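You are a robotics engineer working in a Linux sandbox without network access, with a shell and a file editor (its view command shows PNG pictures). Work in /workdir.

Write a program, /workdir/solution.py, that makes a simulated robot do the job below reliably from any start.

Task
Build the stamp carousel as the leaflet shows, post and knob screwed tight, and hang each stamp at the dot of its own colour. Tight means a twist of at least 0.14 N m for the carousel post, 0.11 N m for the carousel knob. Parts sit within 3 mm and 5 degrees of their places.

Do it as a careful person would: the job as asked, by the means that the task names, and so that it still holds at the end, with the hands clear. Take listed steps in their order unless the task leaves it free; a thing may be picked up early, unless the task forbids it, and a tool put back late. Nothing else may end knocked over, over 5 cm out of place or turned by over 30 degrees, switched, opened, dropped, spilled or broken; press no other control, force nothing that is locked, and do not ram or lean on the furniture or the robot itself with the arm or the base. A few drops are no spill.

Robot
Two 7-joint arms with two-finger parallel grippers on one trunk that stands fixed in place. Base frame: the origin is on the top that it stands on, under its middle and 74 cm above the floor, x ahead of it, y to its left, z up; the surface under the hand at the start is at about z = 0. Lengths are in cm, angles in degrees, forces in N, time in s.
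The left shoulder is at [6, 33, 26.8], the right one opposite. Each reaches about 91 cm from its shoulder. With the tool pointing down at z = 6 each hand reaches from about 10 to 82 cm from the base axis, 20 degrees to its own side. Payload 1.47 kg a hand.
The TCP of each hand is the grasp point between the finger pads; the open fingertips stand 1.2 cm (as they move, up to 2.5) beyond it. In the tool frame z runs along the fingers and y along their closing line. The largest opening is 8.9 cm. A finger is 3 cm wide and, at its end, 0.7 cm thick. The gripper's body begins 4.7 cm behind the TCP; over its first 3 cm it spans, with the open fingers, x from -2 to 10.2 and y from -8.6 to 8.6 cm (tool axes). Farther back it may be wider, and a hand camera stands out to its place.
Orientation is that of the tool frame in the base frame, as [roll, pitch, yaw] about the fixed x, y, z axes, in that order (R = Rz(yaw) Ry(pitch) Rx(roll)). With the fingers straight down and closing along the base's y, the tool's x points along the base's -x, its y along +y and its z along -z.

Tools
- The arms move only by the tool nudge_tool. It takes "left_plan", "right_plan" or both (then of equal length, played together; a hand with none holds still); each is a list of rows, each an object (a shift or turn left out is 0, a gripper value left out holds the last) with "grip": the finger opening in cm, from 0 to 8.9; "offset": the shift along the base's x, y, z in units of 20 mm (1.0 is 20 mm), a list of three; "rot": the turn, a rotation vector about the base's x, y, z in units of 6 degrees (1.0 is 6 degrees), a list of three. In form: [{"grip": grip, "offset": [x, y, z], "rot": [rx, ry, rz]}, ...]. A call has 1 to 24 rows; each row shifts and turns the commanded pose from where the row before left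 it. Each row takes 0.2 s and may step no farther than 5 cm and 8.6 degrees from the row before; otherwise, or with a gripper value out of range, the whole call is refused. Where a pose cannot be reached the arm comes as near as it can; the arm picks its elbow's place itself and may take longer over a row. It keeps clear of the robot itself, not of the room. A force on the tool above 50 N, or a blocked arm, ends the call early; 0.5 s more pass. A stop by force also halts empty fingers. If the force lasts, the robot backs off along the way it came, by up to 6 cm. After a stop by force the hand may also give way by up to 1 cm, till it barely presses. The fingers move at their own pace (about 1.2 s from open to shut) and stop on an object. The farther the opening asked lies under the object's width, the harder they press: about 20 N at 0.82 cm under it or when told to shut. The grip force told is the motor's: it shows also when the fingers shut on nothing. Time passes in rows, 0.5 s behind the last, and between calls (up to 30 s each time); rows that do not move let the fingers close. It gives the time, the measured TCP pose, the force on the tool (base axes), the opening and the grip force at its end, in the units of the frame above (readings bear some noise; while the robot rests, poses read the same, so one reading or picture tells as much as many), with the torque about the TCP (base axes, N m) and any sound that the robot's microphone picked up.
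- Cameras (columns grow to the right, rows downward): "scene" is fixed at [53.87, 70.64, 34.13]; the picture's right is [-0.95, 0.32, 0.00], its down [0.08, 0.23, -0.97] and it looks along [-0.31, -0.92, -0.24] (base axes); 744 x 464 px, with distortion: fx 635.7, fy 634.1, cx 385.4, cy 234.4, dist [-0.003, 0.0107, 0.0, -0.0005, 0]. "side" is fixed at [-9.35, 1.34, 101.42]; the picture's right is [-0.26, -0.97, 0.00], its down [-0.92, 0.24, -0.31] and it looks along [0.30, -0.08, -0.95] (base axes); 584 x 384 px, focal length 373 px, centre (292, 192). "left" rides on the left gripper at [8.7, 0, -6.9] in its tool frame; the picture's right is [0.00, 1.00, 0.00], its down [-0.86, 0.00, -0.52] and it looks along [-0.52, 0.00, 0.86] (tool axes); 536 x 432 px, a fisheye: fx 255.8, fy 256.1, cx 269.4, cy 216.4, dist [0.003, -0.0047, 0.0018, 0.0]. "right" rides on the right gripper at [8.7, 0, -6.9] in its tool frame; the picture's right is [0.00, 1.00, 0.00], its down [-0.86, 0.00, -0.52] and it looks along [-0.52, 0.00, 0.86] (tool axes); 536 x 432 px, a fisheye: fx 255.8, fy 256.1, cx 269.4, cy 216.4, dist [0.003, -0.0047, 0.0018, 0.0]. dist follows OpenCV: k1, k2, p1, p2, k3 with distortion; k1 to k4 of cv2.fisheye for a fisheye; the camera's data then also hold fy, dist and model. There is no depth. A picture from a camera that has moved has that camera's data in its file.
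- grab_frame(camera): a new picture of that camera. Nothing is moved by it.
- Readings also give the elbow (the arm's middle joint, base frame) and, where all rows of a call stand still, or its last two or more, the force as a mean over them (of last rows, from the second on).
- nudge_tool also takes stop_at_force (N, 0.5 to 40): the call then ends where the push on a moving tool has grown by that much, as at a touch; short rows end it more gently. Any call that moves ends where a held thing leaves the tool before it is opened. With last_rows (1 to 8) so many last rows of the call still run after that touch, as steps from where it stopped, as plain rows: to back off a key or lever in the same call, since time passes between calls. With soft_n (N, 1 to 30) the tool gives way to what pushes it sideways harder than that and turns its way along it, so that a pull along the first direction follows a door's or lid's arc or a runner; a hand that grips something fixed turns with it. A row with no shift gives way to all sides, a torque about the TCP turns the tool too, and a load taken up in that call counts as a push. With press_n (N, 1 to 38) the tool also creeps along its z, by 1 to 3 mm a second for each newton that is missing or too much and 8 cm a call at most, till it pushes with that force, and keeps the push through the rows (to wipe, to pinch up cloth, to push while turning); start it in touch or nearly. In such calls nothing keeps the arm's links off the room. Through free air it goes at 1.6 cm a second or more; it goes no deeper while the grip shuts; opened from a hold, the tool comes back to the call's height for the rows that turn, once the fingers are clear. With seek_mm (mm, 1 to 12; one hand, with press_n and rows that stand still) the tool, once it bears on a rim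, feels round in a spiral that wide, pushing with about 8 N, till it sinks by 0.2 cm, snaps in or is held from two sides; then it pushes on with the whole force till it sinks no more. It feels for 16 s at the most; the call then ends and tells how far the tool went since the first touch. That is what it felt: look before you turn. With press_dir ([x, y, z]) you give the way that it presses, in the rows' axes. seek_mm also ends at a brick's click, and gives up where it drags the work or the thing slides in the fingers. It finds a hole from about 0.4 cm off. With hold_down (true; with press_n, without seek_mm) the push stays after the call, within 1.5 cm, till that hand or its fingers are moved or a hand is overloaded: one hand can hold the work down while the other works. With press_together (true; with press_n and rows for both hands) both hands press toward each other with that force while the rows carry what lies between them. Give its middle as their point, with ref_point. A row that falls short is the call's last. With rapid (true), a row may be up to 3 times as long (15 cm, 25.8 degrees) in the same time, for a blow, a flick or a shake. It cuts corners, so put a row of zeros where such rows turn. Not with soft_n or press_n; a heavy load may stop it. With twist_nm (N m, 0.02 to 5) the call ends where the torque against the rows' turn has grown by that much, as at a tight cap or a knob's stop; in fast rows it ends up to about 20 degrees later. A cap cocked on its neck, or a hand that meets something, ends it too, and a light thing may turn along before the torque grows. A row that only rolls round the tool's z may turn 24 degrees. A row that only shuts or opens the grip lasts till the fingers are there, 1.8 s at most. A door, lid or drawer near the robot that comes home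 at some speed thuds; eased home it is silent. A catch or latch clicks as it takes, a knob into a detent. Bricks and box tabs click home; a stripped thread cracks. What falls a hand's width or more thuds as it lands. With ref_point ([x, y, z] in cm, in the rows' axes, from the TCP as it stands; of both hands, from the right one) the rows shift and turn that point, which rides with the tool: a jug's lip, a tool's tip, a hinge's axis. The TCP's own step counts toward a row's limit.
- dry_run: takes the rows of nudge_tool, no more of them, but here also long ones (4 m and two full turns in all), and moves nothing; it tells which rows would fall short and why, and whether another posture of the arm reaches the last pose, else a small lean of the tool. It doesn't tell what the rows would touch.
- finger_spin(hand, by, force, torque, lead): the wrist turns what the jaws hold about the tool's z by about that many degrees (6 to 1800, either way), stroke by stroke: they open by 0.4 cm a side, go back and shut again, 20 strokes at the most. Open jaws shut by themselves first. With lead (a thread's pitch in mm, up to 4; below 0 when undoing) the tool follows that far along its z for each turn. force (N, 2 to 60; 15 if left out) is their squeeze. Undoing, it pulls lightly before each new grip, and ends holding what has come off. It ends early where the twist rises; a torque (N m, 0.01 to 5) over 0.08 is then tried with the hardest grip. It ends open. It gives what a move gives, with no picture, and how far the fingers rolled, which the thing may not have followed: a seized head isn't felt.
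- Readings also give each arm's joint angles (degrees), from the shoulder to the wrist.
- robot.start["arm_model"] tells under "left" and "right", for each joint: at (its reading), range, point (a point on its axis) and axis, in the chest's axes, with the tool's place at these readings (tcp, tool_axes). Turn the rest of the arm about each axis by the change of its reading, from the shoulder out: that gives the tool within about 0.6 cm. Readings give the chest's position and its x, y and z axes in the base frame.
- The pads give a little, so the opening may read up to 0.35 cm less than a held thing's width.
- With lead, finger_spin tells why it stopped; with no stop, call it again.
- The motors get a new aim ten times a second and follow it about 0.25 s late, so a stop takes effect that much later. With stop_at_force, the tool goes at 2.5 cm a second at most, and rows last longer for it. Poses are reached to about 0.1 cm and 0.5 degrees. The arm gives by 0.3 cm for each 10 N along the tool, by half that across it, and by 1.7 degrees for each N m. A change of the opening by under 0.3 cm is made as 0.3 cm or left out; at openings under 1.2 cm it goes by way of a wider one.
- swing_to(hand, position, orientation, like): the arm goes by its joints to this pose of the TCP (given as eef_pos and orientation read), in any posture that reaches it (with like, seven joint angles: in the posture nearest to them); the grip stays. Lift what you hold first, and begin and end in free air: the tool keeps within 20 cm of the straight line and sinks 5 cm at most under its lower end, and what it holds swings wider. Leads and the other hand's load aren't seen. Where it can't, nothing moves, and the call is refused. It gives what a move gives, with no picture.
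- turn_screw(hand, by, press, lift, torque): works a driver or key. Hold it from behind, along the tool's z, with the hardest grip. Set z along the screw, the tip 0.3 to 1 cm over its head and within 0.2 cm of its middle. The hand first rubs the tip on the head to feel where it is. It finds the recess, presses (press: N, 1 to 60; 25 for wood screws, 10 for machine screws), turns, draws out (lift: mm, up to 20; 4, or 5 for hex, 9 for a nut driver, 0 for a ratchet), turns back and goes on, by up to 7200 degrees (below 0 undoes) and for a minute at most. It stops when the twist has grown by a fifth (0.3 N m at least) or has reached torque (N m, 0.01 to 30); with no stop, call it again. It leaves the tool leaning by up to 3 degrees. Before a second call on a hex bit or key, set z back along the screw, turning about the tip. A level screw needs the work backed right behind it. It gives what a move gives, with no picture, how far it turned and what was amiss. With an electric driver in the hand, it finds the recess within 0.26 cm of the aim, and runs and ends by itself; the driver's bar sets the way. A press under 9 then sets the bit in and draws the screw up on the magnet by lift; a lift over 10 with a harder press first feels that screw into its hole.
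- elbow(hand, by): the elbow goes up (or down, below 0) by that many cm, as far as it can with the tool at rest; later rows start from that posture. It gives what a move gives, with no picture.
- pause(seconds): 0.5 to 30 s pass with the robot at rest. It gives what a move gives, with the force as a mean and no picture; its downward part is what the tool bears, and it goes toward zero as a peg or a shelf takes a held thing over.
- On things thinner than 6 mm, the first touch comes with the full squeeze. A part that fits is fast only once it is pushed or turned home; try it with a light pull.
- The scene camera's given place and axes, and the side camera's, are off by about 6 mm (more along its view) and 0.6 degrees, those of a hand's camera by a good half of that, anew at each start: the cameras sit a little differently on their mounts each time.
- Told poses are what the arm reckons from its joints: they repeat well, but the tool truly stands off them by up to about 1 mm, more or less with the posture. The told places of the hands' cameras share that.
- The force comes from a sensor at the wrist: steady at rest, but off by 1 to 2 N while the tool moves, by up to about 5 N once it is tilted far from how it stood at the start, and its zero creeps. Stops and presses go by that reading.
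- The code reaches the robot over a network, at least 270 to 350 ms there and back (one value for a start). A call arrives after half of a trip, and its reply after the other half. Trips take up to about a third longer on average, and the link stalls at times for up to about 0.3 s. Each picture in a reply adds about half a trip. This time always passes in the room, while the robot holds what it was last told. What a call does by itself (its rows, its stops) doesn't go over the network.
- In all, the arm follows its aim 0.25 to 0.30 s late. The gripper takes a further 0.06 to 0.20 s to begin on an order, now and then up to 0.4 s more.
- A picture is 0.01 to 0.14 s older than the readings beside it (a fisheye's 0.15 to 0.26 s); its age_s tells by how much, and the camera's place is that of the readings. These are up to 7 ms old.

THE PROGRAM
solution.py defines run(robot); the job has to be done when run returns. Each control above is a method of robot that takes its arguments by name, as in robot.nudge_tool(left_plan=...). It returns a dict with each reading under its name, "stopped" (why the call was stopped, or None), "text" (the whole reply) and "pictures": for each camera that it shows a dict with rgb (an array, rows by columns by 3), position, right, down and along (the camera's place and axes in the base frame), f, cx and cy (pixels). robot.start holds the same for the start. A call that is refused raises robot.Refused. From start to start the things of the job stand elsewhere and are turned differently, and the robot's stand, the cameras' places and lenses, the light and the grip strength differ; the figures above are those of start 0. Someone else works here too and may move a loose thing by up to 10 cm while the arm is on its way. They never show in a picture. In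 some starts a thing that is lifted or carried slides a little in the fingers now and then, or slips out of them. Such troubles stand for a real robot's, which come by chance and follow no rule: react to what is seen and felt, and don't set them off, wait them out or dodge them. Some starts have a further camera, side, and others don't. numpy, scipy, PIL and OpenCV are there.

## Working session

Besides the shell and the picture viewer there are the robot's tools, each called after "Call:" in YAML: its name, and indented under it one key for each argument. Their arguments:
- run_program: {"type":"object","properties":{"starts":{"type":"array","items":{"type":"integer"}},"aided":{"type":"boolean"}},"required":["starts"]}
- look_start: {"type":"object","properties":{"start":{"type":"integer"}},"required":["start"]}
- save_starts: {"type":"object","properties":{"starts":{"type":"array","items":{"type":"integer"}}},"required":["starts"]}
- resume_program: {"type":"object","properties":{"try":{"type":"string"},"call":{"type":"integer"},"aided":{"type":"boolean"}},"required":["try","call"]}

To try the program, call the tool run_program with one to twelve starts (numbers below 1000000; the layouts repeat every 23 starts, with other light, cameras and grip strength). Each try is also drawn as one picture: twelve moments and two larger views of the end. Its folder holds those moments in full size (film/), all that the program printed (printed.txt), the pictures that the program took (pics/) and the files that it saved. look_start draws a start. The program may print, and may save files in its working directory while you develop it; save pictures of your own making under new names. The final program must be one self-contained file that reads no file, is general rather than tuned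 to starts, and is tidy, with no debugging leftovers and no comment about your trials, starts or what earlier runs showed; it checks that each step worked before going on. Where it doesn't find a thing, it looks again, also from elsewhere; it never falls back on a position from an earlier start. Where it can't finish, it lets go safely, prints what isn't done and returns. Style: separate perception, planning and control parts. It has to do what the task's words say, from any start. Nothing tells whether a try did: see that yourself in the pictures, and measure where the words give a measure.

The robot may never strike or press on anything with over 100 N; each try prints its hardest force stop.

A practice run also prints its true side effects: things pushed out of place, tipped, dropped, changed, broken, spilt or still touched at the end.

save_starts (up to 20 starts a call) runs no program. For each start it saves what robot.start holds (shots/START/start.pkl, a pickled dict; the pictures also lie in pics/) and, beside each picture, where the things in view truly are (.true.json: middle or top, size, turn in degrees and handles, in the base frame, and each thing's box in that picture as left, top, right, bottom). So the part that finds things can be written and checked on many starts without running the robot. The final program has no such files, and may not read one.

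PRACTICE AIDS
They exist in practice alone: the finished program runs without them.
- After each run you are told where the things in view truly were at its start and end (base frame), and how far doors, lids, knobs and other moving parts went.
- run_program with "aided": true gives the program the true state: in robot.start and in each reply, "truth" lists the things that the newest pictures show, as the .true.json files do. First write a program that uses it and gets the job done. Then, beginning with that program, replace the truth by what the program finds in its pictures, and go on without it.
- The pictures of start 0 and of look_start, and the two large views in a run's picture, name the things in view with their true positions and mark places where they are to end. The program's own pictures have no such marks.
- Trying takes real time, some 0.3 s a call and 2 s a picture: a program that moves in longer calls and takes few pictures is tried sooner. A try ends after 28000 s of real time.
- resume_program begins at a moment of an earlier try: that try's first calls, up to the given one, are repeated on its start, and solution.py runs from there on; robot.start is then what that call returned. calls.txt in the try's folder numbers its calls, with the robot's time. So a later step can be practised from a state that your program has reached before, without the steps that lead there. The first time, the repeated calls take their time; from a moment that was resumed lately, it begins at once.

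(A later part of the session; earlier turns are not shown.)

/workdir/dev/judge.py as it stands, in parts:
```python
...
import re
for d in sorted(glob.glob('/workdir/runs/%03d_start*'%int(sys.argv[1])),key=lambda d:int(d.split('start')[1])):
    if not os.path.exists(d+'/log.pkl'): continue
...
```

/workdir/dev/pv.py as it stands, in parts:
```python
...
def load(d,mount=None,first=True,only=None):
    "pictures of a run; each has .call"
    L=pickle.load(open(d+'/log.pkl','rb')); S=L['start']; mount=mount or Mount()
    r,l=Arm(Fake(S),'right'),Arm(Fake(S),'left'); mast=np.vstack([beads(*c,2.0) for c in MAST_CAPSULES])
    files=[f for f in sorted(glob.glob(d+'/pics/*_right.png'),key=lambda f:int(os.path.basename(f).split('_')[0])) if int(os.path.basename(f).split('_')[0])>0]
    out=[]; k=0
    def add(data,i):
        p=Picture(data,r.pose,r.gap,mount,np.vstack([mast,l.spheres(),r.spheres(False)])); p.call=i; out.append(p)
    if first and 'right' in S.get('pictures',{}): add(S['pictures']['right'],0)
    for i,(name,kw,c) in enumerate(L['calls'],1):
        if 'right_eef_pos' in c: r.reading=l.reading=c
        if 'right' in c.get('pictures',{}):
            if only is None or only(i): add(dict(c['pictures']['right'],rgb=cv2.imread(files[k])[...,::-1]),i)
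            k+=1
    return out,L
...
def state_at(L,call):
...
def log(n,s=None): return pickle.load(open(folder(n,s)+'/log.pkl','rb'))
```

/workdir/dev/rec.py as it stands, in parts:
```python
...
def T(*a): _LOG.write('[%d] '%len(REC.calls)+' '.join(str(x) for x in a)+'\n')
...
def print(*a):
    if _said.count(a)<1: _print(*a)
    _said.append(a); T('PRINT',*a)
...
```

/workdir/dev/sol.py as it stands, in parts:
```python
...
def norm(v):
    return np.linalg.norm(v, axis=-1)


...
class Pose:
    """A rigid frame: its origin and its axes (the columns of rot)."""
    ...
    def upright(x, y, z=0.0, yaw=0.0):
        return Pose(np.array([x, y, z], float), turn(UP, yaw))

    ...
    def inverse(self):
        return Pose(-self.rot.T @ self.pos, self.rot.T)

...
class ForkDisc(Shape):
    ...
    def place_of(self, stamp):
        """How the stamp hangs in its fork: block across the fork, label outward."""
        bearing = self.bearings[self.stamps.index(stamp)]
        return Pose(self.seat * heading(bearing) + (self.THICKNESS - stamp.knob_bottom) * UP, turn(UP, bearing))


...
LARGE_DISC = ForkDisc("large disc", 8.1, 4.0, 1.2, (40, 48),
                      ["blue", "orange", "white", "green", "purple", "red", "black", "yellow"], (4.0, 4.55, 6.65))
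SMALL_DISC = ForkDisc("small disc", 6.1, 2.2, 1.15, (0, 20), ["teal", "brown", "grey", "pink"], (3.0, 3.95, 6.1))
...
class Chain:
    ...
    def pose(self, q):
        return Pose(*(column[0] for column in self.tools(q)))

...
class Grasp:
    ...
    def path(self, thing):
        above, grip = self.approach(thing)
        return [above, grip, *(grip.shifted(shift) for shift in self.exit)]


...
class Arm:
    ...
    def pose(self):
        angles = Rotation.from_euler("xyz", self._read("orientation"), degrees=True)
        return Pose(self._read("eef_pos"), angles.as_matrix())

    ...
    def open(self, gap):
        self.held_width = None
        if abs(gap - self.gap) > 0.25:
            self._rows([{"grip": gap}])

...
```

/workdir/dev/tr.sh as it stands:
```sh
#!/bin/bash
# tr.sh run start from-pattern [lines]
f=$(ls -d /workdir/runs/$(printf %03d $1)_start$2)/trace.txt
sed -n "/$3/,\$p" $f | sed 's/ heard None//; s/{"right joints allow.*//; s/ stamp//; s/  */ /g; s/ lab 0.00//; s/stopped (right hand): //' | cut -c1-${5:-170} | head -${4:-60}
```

Call:
run_program:
  starts: [53,54,55,56,57,58,59,60,61,62]
  aided: true

```text
start 53: the program ran to its end; ended at 1414 s after 621 calls; force stops 0; side effects: none; picture: runs/039_start53/film.png
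truly, at the start (base frame, cm): carousel foot middle [31.1, -24.7, 1.4], turned -91.0 degrees; spacer tube middle [21.1, -16.9, 3.1], turned 14.0 degrees; large fork disc middle [41.5, -4.0, 1.1], turned -93.0 degrees; black knob stamp middle [27.7, -1.8, 3.4], turned -116.0 degrees; yellow knob stamp middle [10.9, 0.5, 3.4], turned -98.0 degrees; blue knob stamp middle [30.4, -34.5, 3.4], turned -92.0 degrees; orange knob stamp middle [8.9, -21.4, 3.4], turned -154.0 degrees; white knob stamp middle [11.1, -45.5, 3.4], turned -83.0 degrees; green knob stamp middle [27.7, -46.4, 3.4], turned -84.0 degrees; purple knob stamp middle [21.7, -35.3, 3.4], turned 61.0 degrees; red knob stamp middle [19.3, -4.9, 3.4], turned -82.0 degrees; small fork disc middle [40.1, -43.5, 1.1], turned 1.0 degrees; pink knob stamp middle [25.5, -40.9, 3.1], turned 7.0 degrees; teal knob stamp middle [16.5, -15.0, 3.1], turned 31.0 degrees; brown knob stamp middle [21.0, -50.9, 3.1], turned -116.0 degrees; grey knob stamp middle [28.4, 4.4, 3.1], turned 40.0 degrees
truly, at the end (base frame, cm): carousel foot middle [31.1, -24.6, 1.4], turned -92.0 degrees; spacer tube middle [31.1, -24.7, 12.9], turned -8.0 degrees; large fork disc middle [31.1, -24.6, 8.7], turned -101.0 degrees; black knob stamp middle [24.8, -23.3, 6.7], turned -101.0 degrees; yellow knob stamp middle [25.7, -28.1, 6.7], turned -57.0 degrees; blue knob stamp middle [29.8, -31.0, 6.7], turned -12.0 degrees; orange knob stamp middle [34.7, -30.0, 6.7], turned 33.0 degrees; white knob stamp middle [37.6, -25.9, 6.7], turned 79.0 degrees; green knob stamp middle [36.5, -21.1, 6.7], turned 123.0 degrees; purple knob stamp middle [32.4, -18.2, 6.7], turned 169.0 degrees; red knob stamp middle [27.5, -19.1, 6.7], turned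 -146.0 degrees; small fork disc middle [31.1, -24.7, 17.1], turned -103.0 degrees; pink knob stamp middle [26.8, -23.7, 15.4], turned -103.0 degrees; teal knob stamp middle [30.1, -29.1, 15.4], turned -14.0 degrees; brown knob stamp middle [35.6, -25.7, 15.4], turned 76.0 degrees; grey knob stamp middle [32.2, -20.2, 15.4], turned 166.0 degrees
Trying to put the large disc on: the fingers did not find the large disc.
Trying to hang the orange stamp: the orange stamp hangs off its place.
The carousel is built and all stamps hang.

start 54: the program ran to its end; ended at 1438 s after 619 calls; force stops 0; side effects: none; picture: runs/039_start54/film.png
truly, at the start (base frame, cm): carousel foot middle [33.4, -11.1, 1.4], turned -86.0 degrees; spacer tube middle [42.4, -8.1, 3.1], turned -37.0 degrees; large fork disc middle [40.9, 6.3, 1.1], turned -87.0 degrees; black knob stamp middle [22.2, 10.3, 3.4], turned -89.0 degrees; yellow knob stamp middle [18.8, 16.9, 3.4], turned -25.0 degrees; blue knob stamp middle [21.4, -15.1, 3.4], turned 145.0 degrees; orange knob stamp middle [16.8, -1.6, 3.4], turned -27.0 degrees; white knob stamp middle [14.3, -39.9, 3.4], turned 38.0 degrees; green knob stamp middle [27.5, -31.8, 3.4], turned -60.0 degrees; purple knob stamp middle [28.2, -24.0, 3.4], turned 170.0 degrees; red knob stamp middle [27.8, 13.4, 3.4], turned 169.0 degrees; small fork disc middle [42.4, -28.6, 1.1], turned -127.0 degrees; pink knob stamp middle [13.8, -24.0, 3.1], turned 51.0 degrees; teal knob stamp middle [23.7, 0.9, 3.1], turned -79.0 degrees; brown knob stamp middle [20.3, -41.5, 3.1], turned -90.0 degrees; grey knob stamp middle [10.7, 3.7, 3.1], turned 137.0 degrees
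truly, at the end (base frame, cm): carousel foot middle [33.5, -11.1, 1.4], turned -89.0 degrees; spacer tube middle [33.5, -11.1, 12.9], turned -22.0 degrees; large fork disc middle [33.5, -11.1, 8.7], turned -64.0 degrees; black knob stamp middle [27.5, -14.0, 6.7], turned -62.0 degrees; yellow knob stamp middle [31.4, -17.3, 6.7], turned -18.0 degrees; blue knob stamp middle [36.4, -16.9, 6.7], turned 27.0 degrees; orange knob stamp middle [39.6, -13.1, 6.7], turned 71.0 degrees; white knob stamp middle [39.3, -8.2, 6.7], turned 118.0 degrees; green knob stamp middle [35.5, -4.9, 6.7], turned 162.0 degrees; purple knob stamp middle [30.6, -5.3, 6.7], turned -154.0 degrees; red knob stamp middle [27.3, -9.0, 6.7], turned -108.0 degrees; small fork disc middle [33.5, -11.1, 17.1], turned -63.0 degrees; pink knob stamp middle [29.5, -13.0, 15.4], turned -64.0 degrees; teal knob stamp middle [35.5, -15.0, 15.4], turned 26.0 degrees; brown knob stamp middle [37.6, -9.0, 15.4], turned 116.0 degrees; grey knob stamp middle [31.5, -7.0, 15.4], turned -154.0 degrees
Trying to hang the white stamp: the arm has no free way there.
Trying to hang the orange stamp: the orange stamp hangs off its place.
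Trying to hang the pink stamp: the arm has no free way there.
The carousel is built and all stamps hang.

start 55: the program ran to its end; ended at 1501 s after 618 calls; force stops 0; side effects: none; picture: runs/039_start55/film.png
truly, at the start (base frame, cm): carousel foot middle [32.3, -9.4, 1.4], turned -97.0 degrees; spacer tube middle [20.7, -5.7, 3.1], turned 77.0 degrees; large fork disc middle [39.5, 7.4, 1.1], turned -88.0 degrees; black knob stamp middle [21.8, 10.7, 3.4], turned -122.0 degrees; yellow knob stamp middle [24.6, 17.5, 3.4], turned 48.0 degrees; blue knob stamp middle [30.2, -21.8, 3.4], turned -81.0 degrees; orange knob stamp middle [17.3, 1.8, 3.4], turned -174.0 degrees; white knob stamp middle [23.1, -23.8, 3.4], turned 159.0 degrees; green knob stamp middle [28.3, -30.5, 3.4], turned -22.0 degrees; purple knob stamp middle [9.5, -15.8, 3.4], turned -160.0 degrees; red knob stamp middle [32.7, 21.0, 3.4], turned 113.0 degrees; small fork disc middle [42.2, -31.9, 1.1], turned -113.0 degrees; pink knob stamp middle [4.5, -18.7, 3.1], turned -96.0 degrees; teal knob stamp middle [27.0, 4.8, 3.1], turned 65.0 degrees; brown knob stamp middle [29.2, -38.4, 3.1], turned 96.0 degrees; grey knob stamp middle [10.5, 4.3, 3.1], turned 169.0 degrees
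truly, at the end (base frame, cm): carousel foot middle [32.3, -9.4, 1.4], turned -98.0 degrees; spacer tube middle [32.3, -9.4, 12.9], turned 90.0 degrees; large fork disc middle [32.3, -9.4, 8.7], turned -104.0 degrees; black knob stamp middle [25.9, -7.8, 6.7], turned -105.0 degrees; yellow knob stamp middle [26.7, -12.7, 6.7], turned -60.0 degrees; blue knob stamp middle [30.8, -15.7, 6.7], turned -14.0 degrees; orange knob stamp middle [35.5, -15.0, 6.7], turned 31.0 degrees; white knob stamp middle [38.5, -11.1, 6.7], turned 74.0 degrees; green knob stamp middle [37.8, -6.1, 6.7], turned 121.0 degrees; purple knob stamp middle [33.9, -3.1, 6.7], turned 166.0 degrees; red knob stamp middle [28.9, -3.9, 6.7], turned -151.0 degrees; small fork disc middle [32.3, -9.5, 17.1], turned -104.0 degrees; pink knob stamp middle [27.7, -8.4, 15.4], turned -104.0 degrees; teal knob stamp middle [31.2, -13.8, 15.4], turned -13.0 degrees; brown knob stamp middle [36.7, -10.6, 15.4], turned 77.0 degrees; grey knob stamp middle [33.4, -5.1, 15.4], turned 166.0 degrees
Trying to hang the white stamp: the white stamp hangs off its place.
The carousel is built and all stamps hang.

start 56: the program ran to its end; ended at 1386 s after 570 calls; force stops 0; side effects: none; picture: runs/039_start56/film.png
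truly, at the start (base frame, cm): carousel foot middle [27.6, -4.4, 1.4], turned 176.0 degrees; spacer tube middle [39.4, -8.9, 3.1], turned -141.0 degrees; large fork disc middle [38.2, 16.4, 1.1], turned -82.0 degrees; black knob stamp middle [24.8, 14.2, 3.4], turned -162.0 degrees; yellow knob stamp middle [13.8, 15.1, 3.4], turned 14.0 degrees; blue knob stamp middle [32.4, -15.6, 3.4], turned -136.0 degrees; orange knob stamp middle [10.8, -5.9, 3.4], turned -99.0 degrees; white knob stamp middle [5.8, -23.4, 3.4], turned 48.0 degrees; green knob stamp middle [30.4, -21.9, 3.4], turned 105.0 degrees; purple knob stamp middle [24.9, -26.0, 3.4], turned -16.0 degrees; red knob stamp middle [22.8, 23.6, 3.4], turned 130.0 degrees; small fork disc middle [43.6, -23.5, 1.1], turned 95.0 degrees; pink knob stamp middle [16.8, -11.8, 3.1], turned -47.0 degrees; teal knob stamp middle [19.4, 5.7, 3.1], turned -78.0 degrees; brown knob stamp middle [18.9, -34.4, 3.1], turned 162.0 degrees; grey knob stamp middle [9.6, 2.7, 3.1], turned 124.0 degrees
truly, at the end (base frame, cm): carousel foot middle [27.7, -4.4, 1.4], turned 176.0 degrees; spacer tube middle [27.7, -4.4, 12.9], turned -163.0 degrees; large fork disc middle [27.7, -4.5, 8.7], turned -101.0 degrees; black knob stamp middle [21.3, -3.2, 6.7], turned -100.0 degrees; yellow knob stamp middle [22.4, -8.1, 6.7], turned -56.0 degrees; blue knob stamp middle [26.5, -10.9, 6.7], turned -12.0 degrees; orange knob stamp middle [31.4, -9.9, 6.7], turned 34.0 degrees; white knob stamp middle [34.1, -5.7, 6.7], turned 79.0 degrees; green knob stamp middle [33.2, -0.9, 6.7], turned 124.0 degrees; purple knob stamp middle [28.9, 2.0, 6.7], turned 168.0 degrees; red knob stamp middle [24.1, 0.9, 6.7], turned -147.0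 degrees; small fork disc middle [27.7, -4.4, 17.1], turned -101.0 degrees; pink knob stamp middle [23.2, -3.6, 15.4], turned -101.0 degrees; teal knob stamp middle [26.9, -8.8, 15.4], turned -12.0 degrees; brown knob stamp middle [32.2, -5.3, 15.4], turned 78.0 degrees; grey knob stamp middle [28.6, 0.1, 15.4], turned 167.0 degrees
Trying to hang the white stamp: the arm has no free way there.
The carousel is built and all stamps hang.

start 57: the program ran to its end; ended at 1576 s after 643 calls; force stops 0; side effects: none; picture: runs/039_start57/film.png
truly, at the start (base frame, cm): carousel foot middle [28.8, -32.9, 1.4], turned -95.0 degrees; spacer tube middle [24.6, -42.8, 3.1], turned 116.0 degrees; large fork disc middle [41.8, -13.8, 1.1], turned -91.0 degrees; black knob stamp middle [27.0, -7.8, 3.4], turned -162.0 degrees; yellow knob stamp middle [14.0, -18.5, 3.4], turned -93.0 degrees; blue knob stamp middle [39.6, -43.7, 3.4], turned -71.0 degrees; orange knob stamp middle [13.7, -24.4, 3.4], turned 109.0 degrees; white knob stamp middle [7.3, -55.7, 3.4], turned 70.0 degrees; green knob stamp middle [26.7, -57.1, 3.4], turned -59.0 degrees; purple knob stamp middle [13.1, -42.1, 3.4], turned -41.0 degrees; red knob stamp middle [42.6, -0.7, 3.4], turned -59.0 degrees; small fork disc middle [43.9, -57.6, 1.1], turned 72.0 degrees; pink knob stamp middle [19.4, -48.8, 3.1], turned -170.0 degrees; teal knob stamp middle [28.1, -21.5, 3.1], turned -79.0 degrees; brown knob stamp middle [24.6, -63.5, 3.1], turned 163.0 degrees; grey knob stamp middle [24.4, -14.3, 3.1], turned -113.0 degrees
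truly, at the end (base frame, cm): carousel foot middle [28.9, -32.9, 1.4], turned -97.0 degrees; spacer tube middle [28.9, -32.9, 12.9], turned 130.0 degrees; large fork disc middle [28.9, -32.9, 8.7], turned -100.0 degrees; black knob stamp middle [22.6, -31.7, 6.7], turned -102.0 degrees; yellow knob stamp middle [23.6, -36.6, 6.7], turned -55.0 degrees; blue knob stamp middle [27.8, -39.5, 6.7], turned -10.0 degrees; orange knob stamp middle [32.7, -38.5, 6.7], turned 35.0 degrees; white knob stamp middle [35.3, -34.1, 6.7], turned 80.0 degrees; green knob stamp middle [34.4, -29.1, 6.7], turned 124.0 degrees; purple knob stamp middle [30.1, -26.5, 6.7], turned 170.0 degrees; red knob stamp middle [25.2, -27.5, 6.7], turned -145.0 degrees; small fork disc middle [28.9, -32.9, 17.1], turned -101.0 degrees; pink knob stamp middle [24.6, -32.0, 15.4], turned -101.0 degrees; teal knob stamp middle [28.1, -37.3, 15.4], turned -12.0 degrees; brown knob stamp middle [33.5, -33.8, 15.4], turned 79.0 degrees; grey knob stamp middle [29.9, -28.4, 15.4], turned 168.0 degrees
Trying to put the large disc on: the part slipped out of the fingers.
Trying to hang the yellow stamp: the arm has no free way there.
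Trying to hang the grey stamp: the grey stamp hangs off its place.
The carousel is built and all stamps hang.

start 58: the program ran to its end; ended at 1748 s after 734 calls; force stops 0; side effects: none; picture: runs/039_start58/film.png
truly, at the start (base frame, cm): carousel foot middle [32.0, -16.2, 1.4], turned -97.0 degrees; spacer tube middle [14.4, -26.0, 3.1], turned -174.0 degrees; large fork disc middle [42.8, 0.8, 1.1], turned -100.0 degrees; black knob stamp middle [29.5, 6.7, 3.4], turned -83.0 degrees; yellow knob stamp middle [8.1, 8.8, 3.4], turned 137.0 degrees; blue knob stamp middle [34.4, -32.7, 3.4], turned -164.0 degrees; orange knob stamp middle [22.4, 2.5, 3.4], turned -58.0 degrees; white knob stamp middle [7.6, -42.5, 3.4], turned 144.0 degrees; green knob stamp middle [19.2, -39.9, 3.4], turned -79.0 degrees; purple knob stamp middle [13.6, -12.0, 3.4], turned -97.0 degrees; red knob stamp middle [20.8, 14.3, 3.4], turned 132.0 degrees; small fork disc middle [38.5, -45.7, 1.1], turned 35.0 degrees; pink knob stamp middle [19.2, -32.3, 3.1], turned -123.0 degrees; teal knob stamp middle [21.7, -15.9, 3.1], turned 161.0 degrees; brown knob stamp middle [13.7, -46.0, 3.1], turned 79.0 degrees; grey knob stamp middle [10.8, -1.6, 3.1], turned 176.0 degrees
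truly, at the end (base frame, cm): carousel foot middle [31.9, -16.3, 1.4], turned -101.0 degrees; spacer tube middle [31.9, -16.3, 12.9], turned -76.0 degrees; large fork disc middle [31.9, -16.3, 8.7], turned -122.0 degrees; black knob stamp middle [26.5, -12.9, 6.7], turned -122.0 degrees; yellow knob stamp middle [25.5, -17.8, 6.7], turned -77.0 degrees; blue knob stamp middle [28.5, -21.7, 6.7], turned -30.0 degrees; orange knob stamp middle [33.4, -22.6, 6.7], turned 12.0 degrees; white knob stamp middle [37.5, -19.8, 6.7], turned 58.0 degrees; green knob stamp middle [38.2, -14.8, 6.7], turned 102.0 degrees; purple knob stamp middle [35.3, -10.8, 6.7], turned 148.0 degrees; red knob stamp middle [30.5, -10.0, 6.7], turned -167.0 degrees; small fork disc middle [32.0, -16.3, 17.1], turned -121.0 degrees; pink knob stamp middle [28.2, -14.0, 15.4], turned -122.0 degrees; teal knob stamp middle [29.6, -20.2, 15.4], turned -31.0 degrees; brown knob stamp middle [36.1, -18.7, 15.4], turned 57.0 degrees; grey knob stamp middle [34.5, -12.3, 15.4], turned 149.0 degrees
Trying to hang the white stamp: the arm has no free way there.
Trying to hang the red stamp: the red stamp hangs off its place.
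Trying to put the spacer on: the carousel is no longer in its place.
Trying to put the small disc on: the fingers did not find the small disc.
The carousel is built and all stamps hang.

start 59: the program ran to its end; ended at 1356 s after 579 calls; force stops 0; side effects: none; picture: runs/039_start59/film.png
truly, at the start (base frame, cm): carousel foot middle [33.2, -13.5, 1.4], turned 177.0 degrees; spacer tube middle [35.5, -43.8, 3.1], turned -60.0 degrees; large fork disc middle [40.5, 3.9, 1.1], turned -92.0 degrees; black knob stamp middle [26.8, 4.5, 3.4], turned 6.0 degrees; yellow knob stamp middle [20.4, 12.0, 3.4], turned -120.0 degrees; blue knob stamp middle [22.2, -13.7, 3.4], turned 30.0 degrees; orange knob stamp middle [15.0, -6.6, 3.4], turned -32.0 degrees; white knob stamp middle [9.2, -44.7, 3.4], turned -52.0 degrees; green knob stamp middle [25.8, -25.1, 3.4], turned -20.0 degrees; purple knob stamp middle [7.3, -17.6, 3.4], turned 171.0 degrees; red knob stamp middle [42.9, 16.9, 3.4], turned 164.0 degrees; small fork disc middle [41.7, -33.2, 1.1], turned -86.0 degrees; pink knob stamp middle [20.4, -42.9, 3.1], turned 173.0 degrees; teal knob stamp middle [23.9, -3.7, 3.1], turned -105.0 degrees; brown knob stamp middle [19.6, -34.0, 3.1], turned 151.0 degrees; grey knob stamp middle [10.0, 3.0, 3.1], turned -108.0 degrees
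truly, at the end (base frame, cm): carousel foot middle [33.1, -13.5, 1.4], turned 173.0 degrees; spacer tube middle [33.2, -13.6, 12.9], turned -23.0 degrees; large fork disc middle [33.2, -13.6, 8.7], turned -124.0 degrees; black knob stamp middle [27.8, -10.0, 6.7], turned -123.0 degrees; yellow knob stamp middle [26.9, -14.8, 6.7], turned -79.0 degrees; blue knob stamp middle [29.5, -19.0, 6.7], turned -33.0 degrees; orange knob stamp middle [34.4, -19.9, 6.7], turned 11.0 degrees; white knob stamp middle [38.6, -17.2, 6.7], turned 57.0 degrees; green knob stamp middle [39.5, -12.4, 6.7], turned 101.0 degrees; purple knob stamp middle [37.0, -8.1, 6.7], turned 145.0 degrees; red knob stamp middle [32.0, -7.2, 6.7], turned -169.0 degrees; small fork disc middle [33.2, -13.6, 17.1], turned -125.0 degrees; pink knob stamp middle [29.5, -11.1, 15.4], turned -126.0 degrees; teal knob stamp middle [30.5, -17.2, 15.4], turned -35.0 degrees; brown knob stamp middle [36.8, -16.2, 15.4], turned 56.0 degrees; grey knob stamp middle [35.8, -9.9, 15.4], turned 144.0 degrees
Trying to hang the white stamp: the arm has no free way there.
The carousel is built and all stamps hang.

start 60: the program ran to its end; ended at 1353 s after 575 calls; force stops 0; side effects: none; picture: runs/039_start60/film.png
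truly, at the start (base frame, cm): carousel foot middle [37.8, -28.8, 1.4], turned -69.0 degrees; spacer tube middle [26.6, -25.4, 3.1], turned -16.0 degrees; large fork disc middle [44.3, -10.4, 1.1], turned -84.0 degrees; black knob stamp middle [27.4, -15.8, 3.4], turned -67.0 degrees; yellow knob stamp middle [3.3, -10.8, 3.4], turned 61.0 degrees; blue knob stamp middle [29.9, -42.8, 3.4], turned -92.0 degrees; orange knob stamp middle [21.6, -16.0, 3.4], turned -161.0 degrees; white knob stamp middle [13.9, -44.2, 3.4], turned -165.0 degrees; green knob stamp middle [35.0, -43.7, 3.4], turned -71.0 degrees; purple knob stamp middle [23.8, -36.1, 3.4], turned -139.0 degrees; red knob stamp middle [22.7, -3.3, 3.4], turned 19.0 degrees; small fork disc middle [45.4, -55.5, 1.1], turned 3.0 degrees; pink knob stamp middle [18.8, -38.9, 3.1], turned -96.0 degrees; teal knob stamp middle [48.1, -25.1, 3.1], turned 88.0 degrees; brown knob stamp middle [32.8, -62.7, 3.1], turned 73.0 degrees; grey knob stamp middle [29.3, -5.5, 3.1], turned -75.0 degrees
truly, at the end (base frame, cm): carousel foot middle [37.8, -28.8, 1.4], turned -70.0 degrees; spacer tube middle [37.8, -28.8, 12.9], turned 18.0 degrees; large fork disc middle [37.8, -28.8, 8.7], turned -104.0 degrees; black knob stamp middle [31.4, -27.2, 6.7], turned -103.0 degrees; yellow knob stamp middle [32.3, -32.2, 6.7], turned -58.0 degrees; blue knob stamp middle [36.3, -35.1, 6.7], turned -15.0 degrees; orange knob stamp middle [41.3, -34.4, 6.7], turned 31.0 degrees; white knob stamp middle [44.2, -30.4, 6.7], turned 76.0 degrees; green knob stamp middle [43.3, -25.5, 6.7], turned 121.0 degrees; purple knob stamp middle [39.4, -22.5, 6.7], turned 166.0 degrees; red knob stamp middle [34.4, -23.2, 6.7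], turned -149.0 degrees; small fork disc middle [37.8, -28.8, 17.1], turned -104.0 degrees; pink knob stamp middle [33.5, -27.8, 15.4], turned -104.0 degrees; teal knob stamp middle [36.8, -33.1, 15.4], turned -14.0 degrees; brown knob stamp middle [42.3, -29.9, 15.4], turned 76.0 degrees; grey knob stamp middle [38.9, -24.4, 15.4], turned 166.0 degrees
The carousel is built and all stamps hang.

start 61: the program ran to its end; ended at 1414 s after 581 calls; force stops 0; side effects: none; picture: runs/039_start61/film.png
truly, at the start (base frame, cm): carousel foot middle [29.5, -51.0, 1.4], turned -93.0 degrees; spacer tube middle [39.7, -47.1, 3.1], turned 118.0 degrees; large fork disc middle [40.4, -26.7, 1.1], turned -92.0 degrees; black knob stamp middle [22.1, -29.4, 3.4], turned -54.0 degrees; yellow knob stamp middle [16.9, -16.1, 3.4], turned 126.0 degrees; blue knob stamp middle [27.5, -61.9, 3.4], turned 41.0 degrees; orange knob stamp middle [8.1, -46.7, 3.4], turned 57.0 degrees; white knob stamp middle [9.4, -76.6, 3.4], turned 112.0 degrees; green knob stamp middle [27.5, -70.2, 3.4], turned 45.0 degrees; purple knob stamp middle [12.6, -55.7, 3.4], turned 57.0 degrees; red knob stamp middle [25.3, -18.3, 3.4], turned -97.0 degrees; small fork disc middle [39.7, -65.7, 1.1], turned 173.0 degrees; pink knob stamp middle [10.3, -67.4, 3.1], turned -116.0 degrees; teal knob stamp middle [19.1, -50.2, 3.1], turned -37.0 degrees; brown knob stamp middle [26.3, -85.5, 3.1], turned 8.0 degrees; grey knob stamp middle [15.7, -25.1, 3.1], turned -23.0 degrees
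truly, at the end (base frame, cm): carousel foot middle [29.4, -50.9, 1.4], turned -96.0 degrees; spacer tube middle [29.4, -50.9, 12.9], turned 113.0 degrees; large fork disc middle [29.3, -51.0, 8.7], turned -103.0 degrees; black knob stamp middle [23.0, -49.6, 6.7], turned -102.0 degrees; yellow knob stamp middle [23.8, -54.4, 6.7], turned -58.0 degrees; blue knob stamp middle [27.8, -57.3, 6.7], turned -14.0 degrees; orange knob stamp middle [32.7, -56.5, 6.7], turned 33.0 degrees; white knob stamp middle [35.6, -52.5, 6.7], turned 78.0 degrees; green knob stamp middle [34.8, -47.6, 6.7], turned 122.0 degrees; purple knob stamp middle [30.7, -44.7, 6.7], turned 167.0 degrees; red knob stamp middle [25.8, -45.5, 6.7], turned -148.0 degrees; small fork disc middle [29.3, -51.0, 17.1], turned -103.0 degrees; pink knob stamp middle [25.0, -49.9, 15.4], turned -103.0 degrees; teal knob stamp middle [28.2, -55.3, 15.4], turned -13.0 degrees; brown knob stamp middle [33.7, -52.0, 15.4], turned 77.0 degrees; grey knob stamp middle [30.3, -46.6, 15.4], turned 165.0 degrees
The carousel is built and all stamps hang.

start 62: the program ran to its end; ended at 1467 s after 581 calls; force stops 0; side effects: none; picture: runs/039_start62/film.png
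truly, at the start (base frame, cm): carousel foot middle [35.9, -25.4, 1.4], turned -96.0 degrees; spacer tube middle [41.3, -50.4, 3.1], turned -90.0 degrees; large fork disc middle [43.2, -8.0, 1.1], turned -96.0 degrees; black knob stamp middle [23.6, -18.5, 3.4], turned 71.0 degrees; yellow knob stamp middle [12.0, -5.9, 3.4], turned 134.0 degrees; blue knob stamp middle [24.9, -34.0, 3.4], turned -94.0 degrees; orange knob stamp middle [22.0, -12.5, 3.4], turned -161.0 degrees; white knob stamp middle [11.8, -58.9, 3.4], turned 121.0 degrees; green knob stamp middle [38.6, -45.2, 3.4], turned -80.0 degrees; purple knob stamp middle [25.1, -27.8, 3.4], turned -62.0 degrees; red knob stamp middle [29.7, -1.9, 3.4], turned -122.0 degrees; small fork disc middle [35.1, -59.4, 1.1], turned -6.0 degrees; pink knob stamp middle [16.4, -52.2, 3.1], turned 150.0 degrees; teal knob stamp middle [18.2, -20.0, 3.1], turned -122.0 degrees; brown knob stamp middle [10.5, -41.3, 3.1], turned 70.0 degrees; grey knob stamp middle [19.2, 1.2, 3.1], turned 124.0 degrees
truly, at the end (base frame, cm): carousel foot middle [35.8, -25.5, 1.4], turned -99.0 degrees; spacer tube middle [35.9, -25.5, 12.9], turned -73.0 degrees; large fork disc middle [35.8, -25.5, 8.7], turned -122.0 degrees; black knob stamp middle [30.2, -22.1, 6.7], turned -121.0 degrees; yellow knob stamp middle [29.4, -27.2, 6.7], turned -77.0 degrees; blue knob stamp middle [32.3, -31.0, 6.7], turned -31.0 degrees; orange knob stamp middle [37.3, -31.9, 6.7], turned 13.0 degrees; white knob stamp middle [41.3, -29.0, 6.7], turned 58.0 degrees; green knob stamp middle [42.1, -24.1, 6.7], turned 104.0 degrees; purple knob stamp middle [39.2, -20.1, 6.7], turned 148.0 degrees; red knob stamp middle [34.3, -19.3,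 6.7], turned -167.0 degrees; small fork disc middle [35.9, -25.5, 17.1], turned -122.0 degrees; pink knob stamp middle [32.0, -23.1, 15.4], turned -122.0 degrees; teal knob stamp middle [33.4, -29.3, 15.4], turned -31.0 degrees; brown knob stamp middle [39.7, -27.8, 15.4], turned 58.0 degrees; grey knob stamp middle [38.3, -21.5, 15.4], turned 147.0 degrees
Trying to hang the brown stamp: the arm has no free way there.
The carousel is built and all stamps hang.
```

```bash
cd /workdir/dev && python3 judge.py 39
```

```text
039_start53 0.14 grey  1 blue  discs -2 wrench ['0.077', '0.226'] ['rss 406'] spins [(521, 'ked for'), (391, 'ked for')] set()
039_start54 0.17 black 2 white discs 1 wrench ['0.166', '0.249'] ['rss 405'] spins [(539, 'ked for'), (354, 'ked for')] set()
039_start55 0.23 pink  2 white discs 0 wrench ['0.151', '0.198'] ['rss 405'] spins [(524, 'ked for'), (403, 'ked for')] set()
039_start56 0.13 purpl 2 grey  discs 0 wrench ['0.161', '0.179', '0.200'] ['rss 404'] spins [(524, 'ked for'), (344, 'ked for')] set()
039_start57 0.28 orang 2 black discs -1 wrench ['0.151', '0.258'] ['rss 410'] spins [(520, 'ked for'), (380, 'ked for')] set()
039_start58 0.26 brown 2 blue  discs 1 wrench ['0.101', '0.170', '0.141', '0.219'] ['rss 419'] spins [(513, 'ked for'), (362, 'ked for')] set()
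039_start59 0.20 purpl 1 brown discs -1 wrench ['0.121', '0.183'] ['rss 405'] spins [(523, 'ked for'), (364, 'ked for')] set()
039_start60 0.15 orang 1 yello discs 0 wrench ['0.149', '0.248'] ['rss 409'] spins [(519, 'ked for'), (383, 'ked for')] set()
039_start61 0.12 teal  2 grey  discs 0 wrench ['0.049', '0.193'] ['rss 405'] spins [(498, 'ked for'), (378, 'ked for')] set()
039_start62 0.25 yello 1 blue  discs 0 wrench ['0.180', '0.170', '0.227'] ['rss 405'] spins [(521, 'ked for'), (688, ''), (686, ''), (836, 'ked for')] set()
```

```bash
cd /workdir/dev && cat t_rad.py | head -30; cat > t_off.py <<'E'
from pv import *
rows=[]
for n in map(int,sys.argv[1:]):
  for d in sorted(glob.glob('/workdir/runs/%03d_start*'%n)):
    if not os.path.exists(d+'/log.pkl') or 'is built' not in open(d+'/printed.txt').read(): continue
    L=pickle.load(open(d+'/log.pkl','rb')); T={}
    for _,_,c in L['calls']:
        for t in c.get('truth') or []: T[t['name']]=t
    things,mounted,_,_=state_at(L,10**9)
    for disc,nm in ((LARGE_DISC,'large fork disc'),(SMALL_DISC,'small fork disc')):
        D=Pose.upright(*T[nm]['centre'][:2],T[nm]['centre'][2]-1.1,T[nm]['yaw']); blk=[]
        for k,st in enumerate(disc.stamps):
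            t=T[st.name.replace(' ',' knob ')]; p=D@disc.place_of(st); e=p.inverse()(t['centre'])[:2]
            v=(things[disc].pose@disc.place_of(st)).inverse()(things[st].middle)[:2]
            blk.append((disc is SMALL_DISC,k,*e,*v))
            if norm(e)>.2: print(d[-12:],st.name,e,'seen',v,'disc tilt',T[nm]['tilt'],T[nm]['centre'],things[disc].middle,T['carousel foot']['centre'])
        rows+=blk
R=np.array(rows,float)
for s in (0,1):
    r=R[R[:,0]==s]; print(len(r),'mean',r[:,2:].mean(0),'sd',r[:,2:].std(0),'diff sd',(r[:,2:4]-r[:,4:]).std(0),'max seen',np.sort(norm(r[:,4:]))[-6:])
E
python3 t_off.py 33 34 35 36 39; cd ..; dev/tr.sh 39 62 "put the knob" 16 220
```

```text
from pv import *
R=[]
for a in sys.argv[1:]:
    n,s=map(int,a.split('/')); L=log(n,s); T={}
    for _,_,c in L['calls']:
        for t in c.get('truth') or []: T[t['name']]=t
    th=state_at(L,10**9)[0]; row=[]
    for disc,nm in ((LARGE_DISC,'large fork disc'),(SMALL_DISC,'small fork disc')):
        D=Pose.upright(*T[nm]['centre'][:2],0,T[nm]['yaw'])
        for st in disc.stamps:
            t=T[st.name.replace(' ',' knob ')]; e=(D@disc.place_of(st)).inverse()(t['centre'])
            m=(th[disc].pose@disc.place_of(st)).inverse()@th[st].pose
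            row.append((e[0],e[1],m(st.height/2*UP)[0],wrap(t['yaw']-90-(D@disc.place_of(st)).yaw),m.yaw))
    row=np.array(row); R.append(row); print(a,np.round(row[:,0]*100).astype(int))
R=np.vstack(R); print('true rad',R[:,0].mean(),R[:,0].std(),'tang',R[:,1].std(),'meas-true',(R[:,2]-R[:,0]).mean(),(R[:,2]-R[:,0]).std(),'yaw',R[:,3].std(),(R[:,4]-R[:,3]).std())
/033_start11 white stamp [0.11 0.18] seen [0.09 0.06] disc tilt 0 [28.8, -32.9, 8.7] [ 28.86 -32.94   8.8 ] [28.8, -32.9, 1.4]
/033_start11 green stamp [0.16 0.16] seen [0.08 0.08] disc tilt 0 [28.8, -32.9, 8.7] [ 28.86 -32.94   8.8 ] [28.8, -32.9, 1.4]
/033_start11 purple stamp [0.22 0.09] seen [0.12 0.07] disc tilt 0 [28.8, -32.9, 8.7] [ 28.86 -32.94   8.8 ] [28.8, -32.9, 1.4]
/033_start11 grey stamp [ 0.22 -0.07] seen [ 0.12 -0.04] disc tilt 0 [28.8, -32.9, 17.1] [ 28.86 -32.94  17.18] [28.8, -32.9, 1.4]
/033_start17 purple stamp [ 0.31 -0.08] seen [ 0.22 -0.05] disc tilt 0 [36.5, -16.1, 8.7] [ 36.42 -16.08   8.83] [36.5, -16.1, 1.4]
/033_start22 purple stamp [ 0.3 -0.1] seen [0.24 0.01] disc tilt 0 [31.1, -7.9, 8.7] [31.11 -7.87  8.83] [31.1, -7.8, 1.4]
/033_start23 brown stamp [ 0.21 -0.18] seen [ 0.16 -0.12] disc tilt 0 [36.1, -13.7, 17.1] [ 36.11 -13.74  17.2 ] [36.1, -13.7, 1.4]
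/033_start28 grey stamp [0.19 0.1 ] seen [ 0.13 -0.  ] disc tilt 0 [35.4, -10.0, 17.1] [ 35.32 -10.04  17.16] [35.4, -10.0, 1.4]
s/033_start7 grey stamp [ 0.22 -0.03] seen [ 0.17 -0.  ] disc tilt 0 [31.0, -24.8, 17.1] [ 31.02 -24.76  17.16] [31.0, -24.8, 1.4]
/034_start31 grey stamp [ 0.22 -0.09] seen [ 0.15 -0.03] disc tilt 0 [33.4, -11.1, 17.1] [ 33.37 -11.02  17.22] [33.4, -11.1, 1.4]
/034_start36 pink stamp [ 0.2  -0.07] seen [ 0.14 -0.08] disc tilt 0 [33.1, -13.5, 17.1] [ 33.06 -13.48  17.21] [33.0, -13.5, 1.4]
/035_start24 white stamp [-0.15 -0.16] seen [-0.08 -0.09] disc tilt 0 [31.1, -3.6, 8.7] [31.04 -3.65  8.83] [31.1, -3.6, 1.4]
/035_start40 orange stamp [ 0.18 -0.11] seen [ 0.15 -0.03] disc tilt 0 [36.4, -16.1, 8.7] [ 36.45 -16.12   8.83] [36.4, -16.1, 1.4]
/035_start40 teal stamp [0.23 0.01] seen [0.17 0.01] disc tilt 0 [36.4, -16.1, 17.1] [ 36.45 -16.12  17.23] [36.4, -16.1, 1.4]
/035_start44 blue stamp [ 0.2  -0.12] seen [ 0.15 -0.08] disc tilt 0 [38.1, -40.2, 8.7] [ 38.06 -40.21   8.84] [38.1, -40.2, 1.4]
/036_start45 green stamp [ 0.05 -0.2 ] seen [ 0.01 -0.05] disc tilt 0 [31.1, -8.0, 8.7] [31.07 -7.98  8.79] [31.1, -8.0, 1.4]
/036_start46 orange stamp [ 0.2  -0.02] seen [ 0.13 -0.02] disc tilt 0 [36.1, -13.7, 8.7] [ 36.12 -13.66   8.8 ] [36.1, -13.7, 1.4]
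/036_start46 brown stamp [0.11 0.19] seen [0.09 0.09] disc tilt 0 [36.2, -13.7, 17.1] [ 36.12 -13.66  17.17] [36.1, -13.7, 1.4]
/036_start48 black stamp [ 0.17 -0.12] seen [ 0.14 -0.11] disc tilt 0 [32.8, -4.4, 8.7] [32.8  -4.4   8.83] [32.8, -4.4, 1.4]
/039_start55 pink stamp [0.23 0.05] seen [0.17 0.01] disc tilt 0 [32.3, -9.5, 17.1] [32.3  -9.43 17.21] [32.3, -9.4, 1.4]
/039_start57 blue stamp [0.19 0.06] seen [0.16 0.04] disc tilt 0 [28.9, -32.9, 8.7] [ 28.91 -32.89   8.84] [28.9, -32.9, 1.4]
/039_start57 orange stamp [ 0.27 -0.1 ] seen [ 0.2  -0.06] disc tilt 0 [28.9, -32.9, 8.7] [ 28.91 -32.89   8.84] [28.9, -32.9, 1.4]
/039_start58 brown stamp [0.25 0.05] seen [0.22 0.05] disc tilt 0 [32.0, -16.3, 17.1] [ 31.93 -16.28  17.19] [31.9, -16.3, 1.4]
/039_start58 grey stamp [ 0.22 -0.08] seen [ 0.15 -0.1 ] disc tilt 0 [32.0, -16.3, 17.1] [ 31.93 -16.28  17.19] [31.9, -16.3, 1.4]
/039_start62 yellow stamp [0.12 0.22] seen [0.11 0.1 ] disc tilt 0 [35.8, -25.5, 8.7] [ 35.77 -25.51   8.79] [35.8, -25.5, 1.4]
352 mean [ 0.   -0.   -0.01 -0.  ] sd [0.08 0.07 0.07 0.06] diff sd [0.05 0.06] max seen [0.19 0.19 0.21 0.21 0.23 0.24]
176 mean [ 0.03 -0.02  0.01 -0.01] sd [0.09 0.07 0.08 0.06] diff sd [0.05 0.05] max seen [0.18 0.18 0.19 0.2  0.22 0.23]
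[385] ===== put the knob on cpu 76 clock 892.0
[390] refit knob True d [ 0.04 -0.02 -0. ] yaw 0.0 tilt 0.0 sup 0.91 paint 0.97
[390] take knob [ 22.1 -39.89 0. ] y0.0 t0.0 side -30 lean -20 w 3.0 exit 1
[398] inhand knob d [-0. 0.05 -0.01] [-0.03 0.22 0.01] sup 0.65
[398] refit small disc True d [-0.02 -0.03 0.02] yaw -0.1 tilt 0.0 sup 0.78 paint 1.04
[407] ~ nudge_tool stopped in row 10 (right hand): the force on the tool changed by as mu [35.87, -25.55, 22.36] [0.0, -0.6, -0.6] {}
[407] lower 0.56 xy [ 0.04 -0.03] F [ 0. -0.6 -0.6]
[413] caught True [[1.8, 1.4, -0.5], [-1.6, -1.5, 0.4]]
[413] release knob off [0.07 0. 0.66] F [-0.4 0. -0.5]
[414] ===== screw the knob tight cpu 79 clock 943.1
[418] refit small disc True d [ 0.04 -0.03 -0.03] yaw 0.1 tilt 0.0 sup 0.72 paint 1.00
[422] SPINTEXT 4.4 / right_finger_force: 0.1 / right_joint angles: [0.4, -32.4, 12.2, 148.0, 7.2, 64.0, 10.8] / right_elbow: [-5.4, -32.0, 54.31] / chest position: [-0.01, -0.01, 26.79] / chest axes: [[1.0, 0.0, 0.0], [0
[422] ~ finger_spin [35.85, -25.52, 21.5] [-0.4, 0.8, -0.1] {'fingers rolled': 688.0, 'strokes': 5}
[423] SPINTEXT .4 / right_finger_force: 0.0 / right_joint angles: [0.6, -32.3, 12.2, 148.5, 7.2, 63.4, -34.6] / right_elbow: [-5.29, -32.0, 54.31] / chest position: [-0.01, -0.01, 26.79] / chest axes: [[1.0, 0.0, 0.0], [
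[423] ~ finger_spin [35.85, -25.52, 21.2] [-0.1, 0.7, 0.1] {'fingers rolled': 686.0, 'strokes': 5}
[424] ~ finger_spin the twist at the wrist rose to the torque asked for [35.79, -25.56, 20.95] [-0.2, 1.1, 0.3] {'fingers rolled': 836.0, 'strokes': 7}
```

```bash
cd /workdir/dev && cat >> t_off.py <<'E'
for s in (0,1):
    r=R[R[:,0]==s]; bins=np.arange(-.28,.3,.04); print(bins); print(np.histogram(r[:,4],bins)[0]); print(np.histogram(r[:,2],bins)[0]); print('tang',np.histogram(r[:,5],bins)[0])
E
python3 t_off.py 33 34 35 36 39 | tail -8; ls ../start0 ../start0/pics; python3 -c "
import json;d=json.load(open('/workdir/shots/0/pics/000_side.true.json'));print(json.dumps(d)[:900])"
```

```text
[-0.28 -0.24 -0.2  -0.16 -0.12 -0.08 -0.04  0.    0.04  0.08  0.12  0.16  0.2   0.24  0.28]
[ 0  0  0  3 45 99 62 47 45 28 17  4  2  0]
[ 0  0  0  8 47 68 81 52 42 24 14 11  2  1]
tang [ 0  0  1  5 32 61 85 78 55 31  4  0  0  0]
[-0.28 -0.24 -0.2  -0.16 -0.12 -0.08 -0.04  0.    0.04  0.08  0.12  0.16  0.2   0.24  0.28]
[ 0  0  0  6 26 22 27 30 21 22 13  8  1  0]
[ 0  0  0  2 11 36 23 39 15 25  9  7  8  1]
tang [ 0  0  0  5 20 39 36 38 31  6  1  0  0  0]
../start0:
pics

../start0/pics:
000_left.json
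000_left.png
000_right.json
000_right.png
000_scene.json
000_scene.png
000_side.json
000_side.png
{"time_s": 0.0, "things": [{"name": "carousel foot", "centre": [36.2, -13.7, 1.4], "size": [12.0, 12.0, 2.8], "yaw": -167.0, "tilt": 0, "foot_top_z": [0.0, 2.8], "box": [283, 126, 323, 164]}, {"name": "spacer tube", "centre": [50.0, -21.6, 3.1], "size": [2.1, 2.1, 6.2], "yaw": 51.0, "tilt": 0, "foot_top_z": [0.0, 6.2], "box": [312, 86, 320, 103]}, {"name": "large fork disc", "centre": [42.9, 8.7, 1.1], "size": [16.2, 16.2, 2.2], "yaw": -83.0, "tilt": 0, "foot_top_z": [0.0, 2.2], "box": [198, 119, 251, 168]}, {"name": "black knob stamp", "centre": [30.0, 7.7, 3.4], "size": [4.0, 2.3, 6.7], "yaw": 59.0, "tilt": 0, "foot_top_z": [0.0, 6.7], "box": [229, 170, 244, 186]}, {"name": "yellow knob stamp", "centre": [15.8, 18.9, 3.4], "size": [4.0, 2.3, 6.7], "yaw": -64.0, "tilt": 0, "foot_top_z": [0.0, 6.7], "box": [198, 229, 215, 245]}, {"name": "blue knob stamp", "centre": [35.1, -25.2, 3.4], "
```

View /workdir/runs/039_start57/film.png

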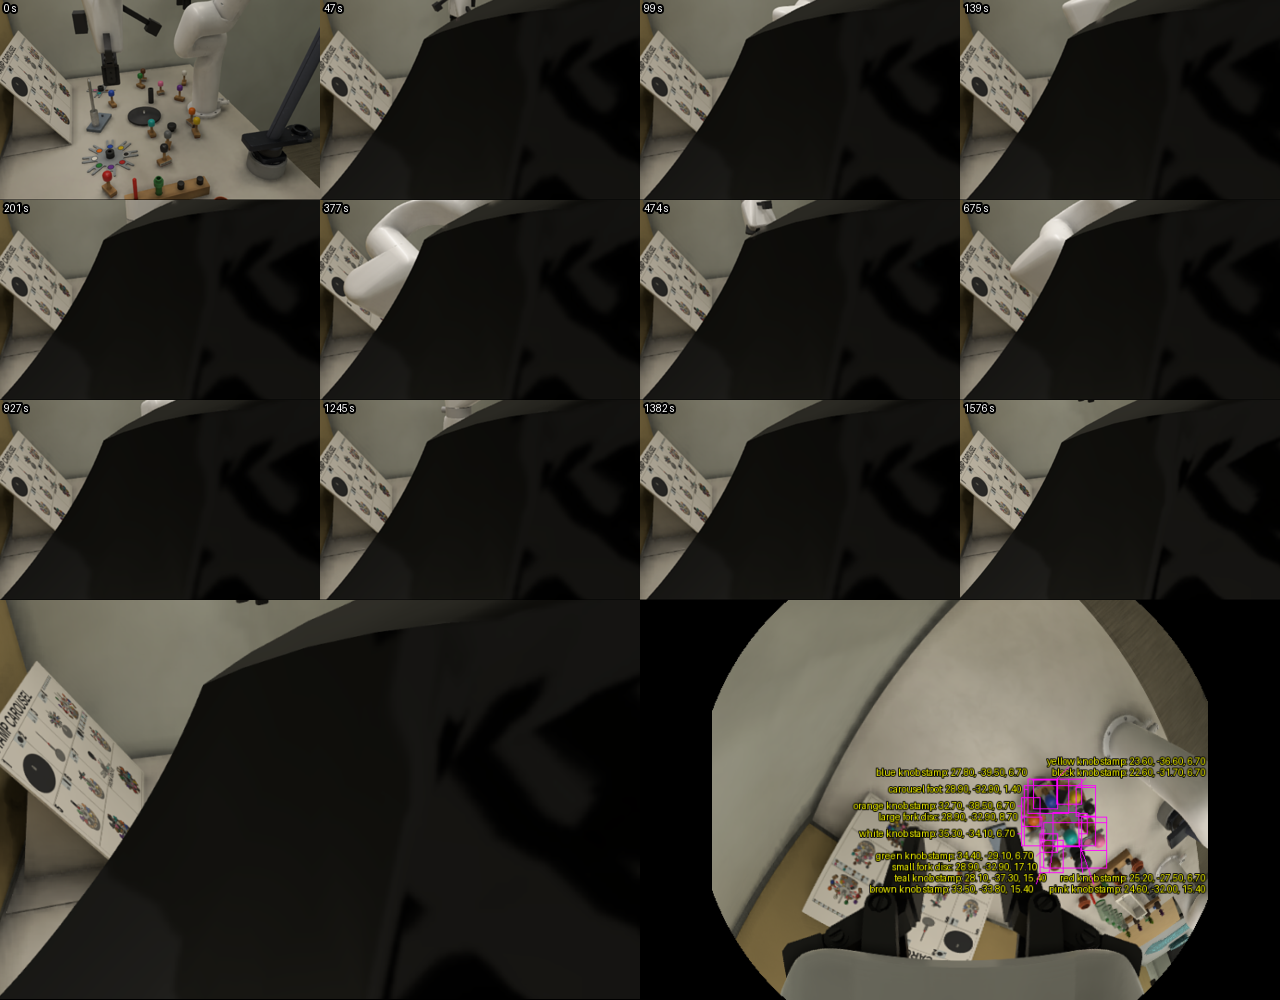

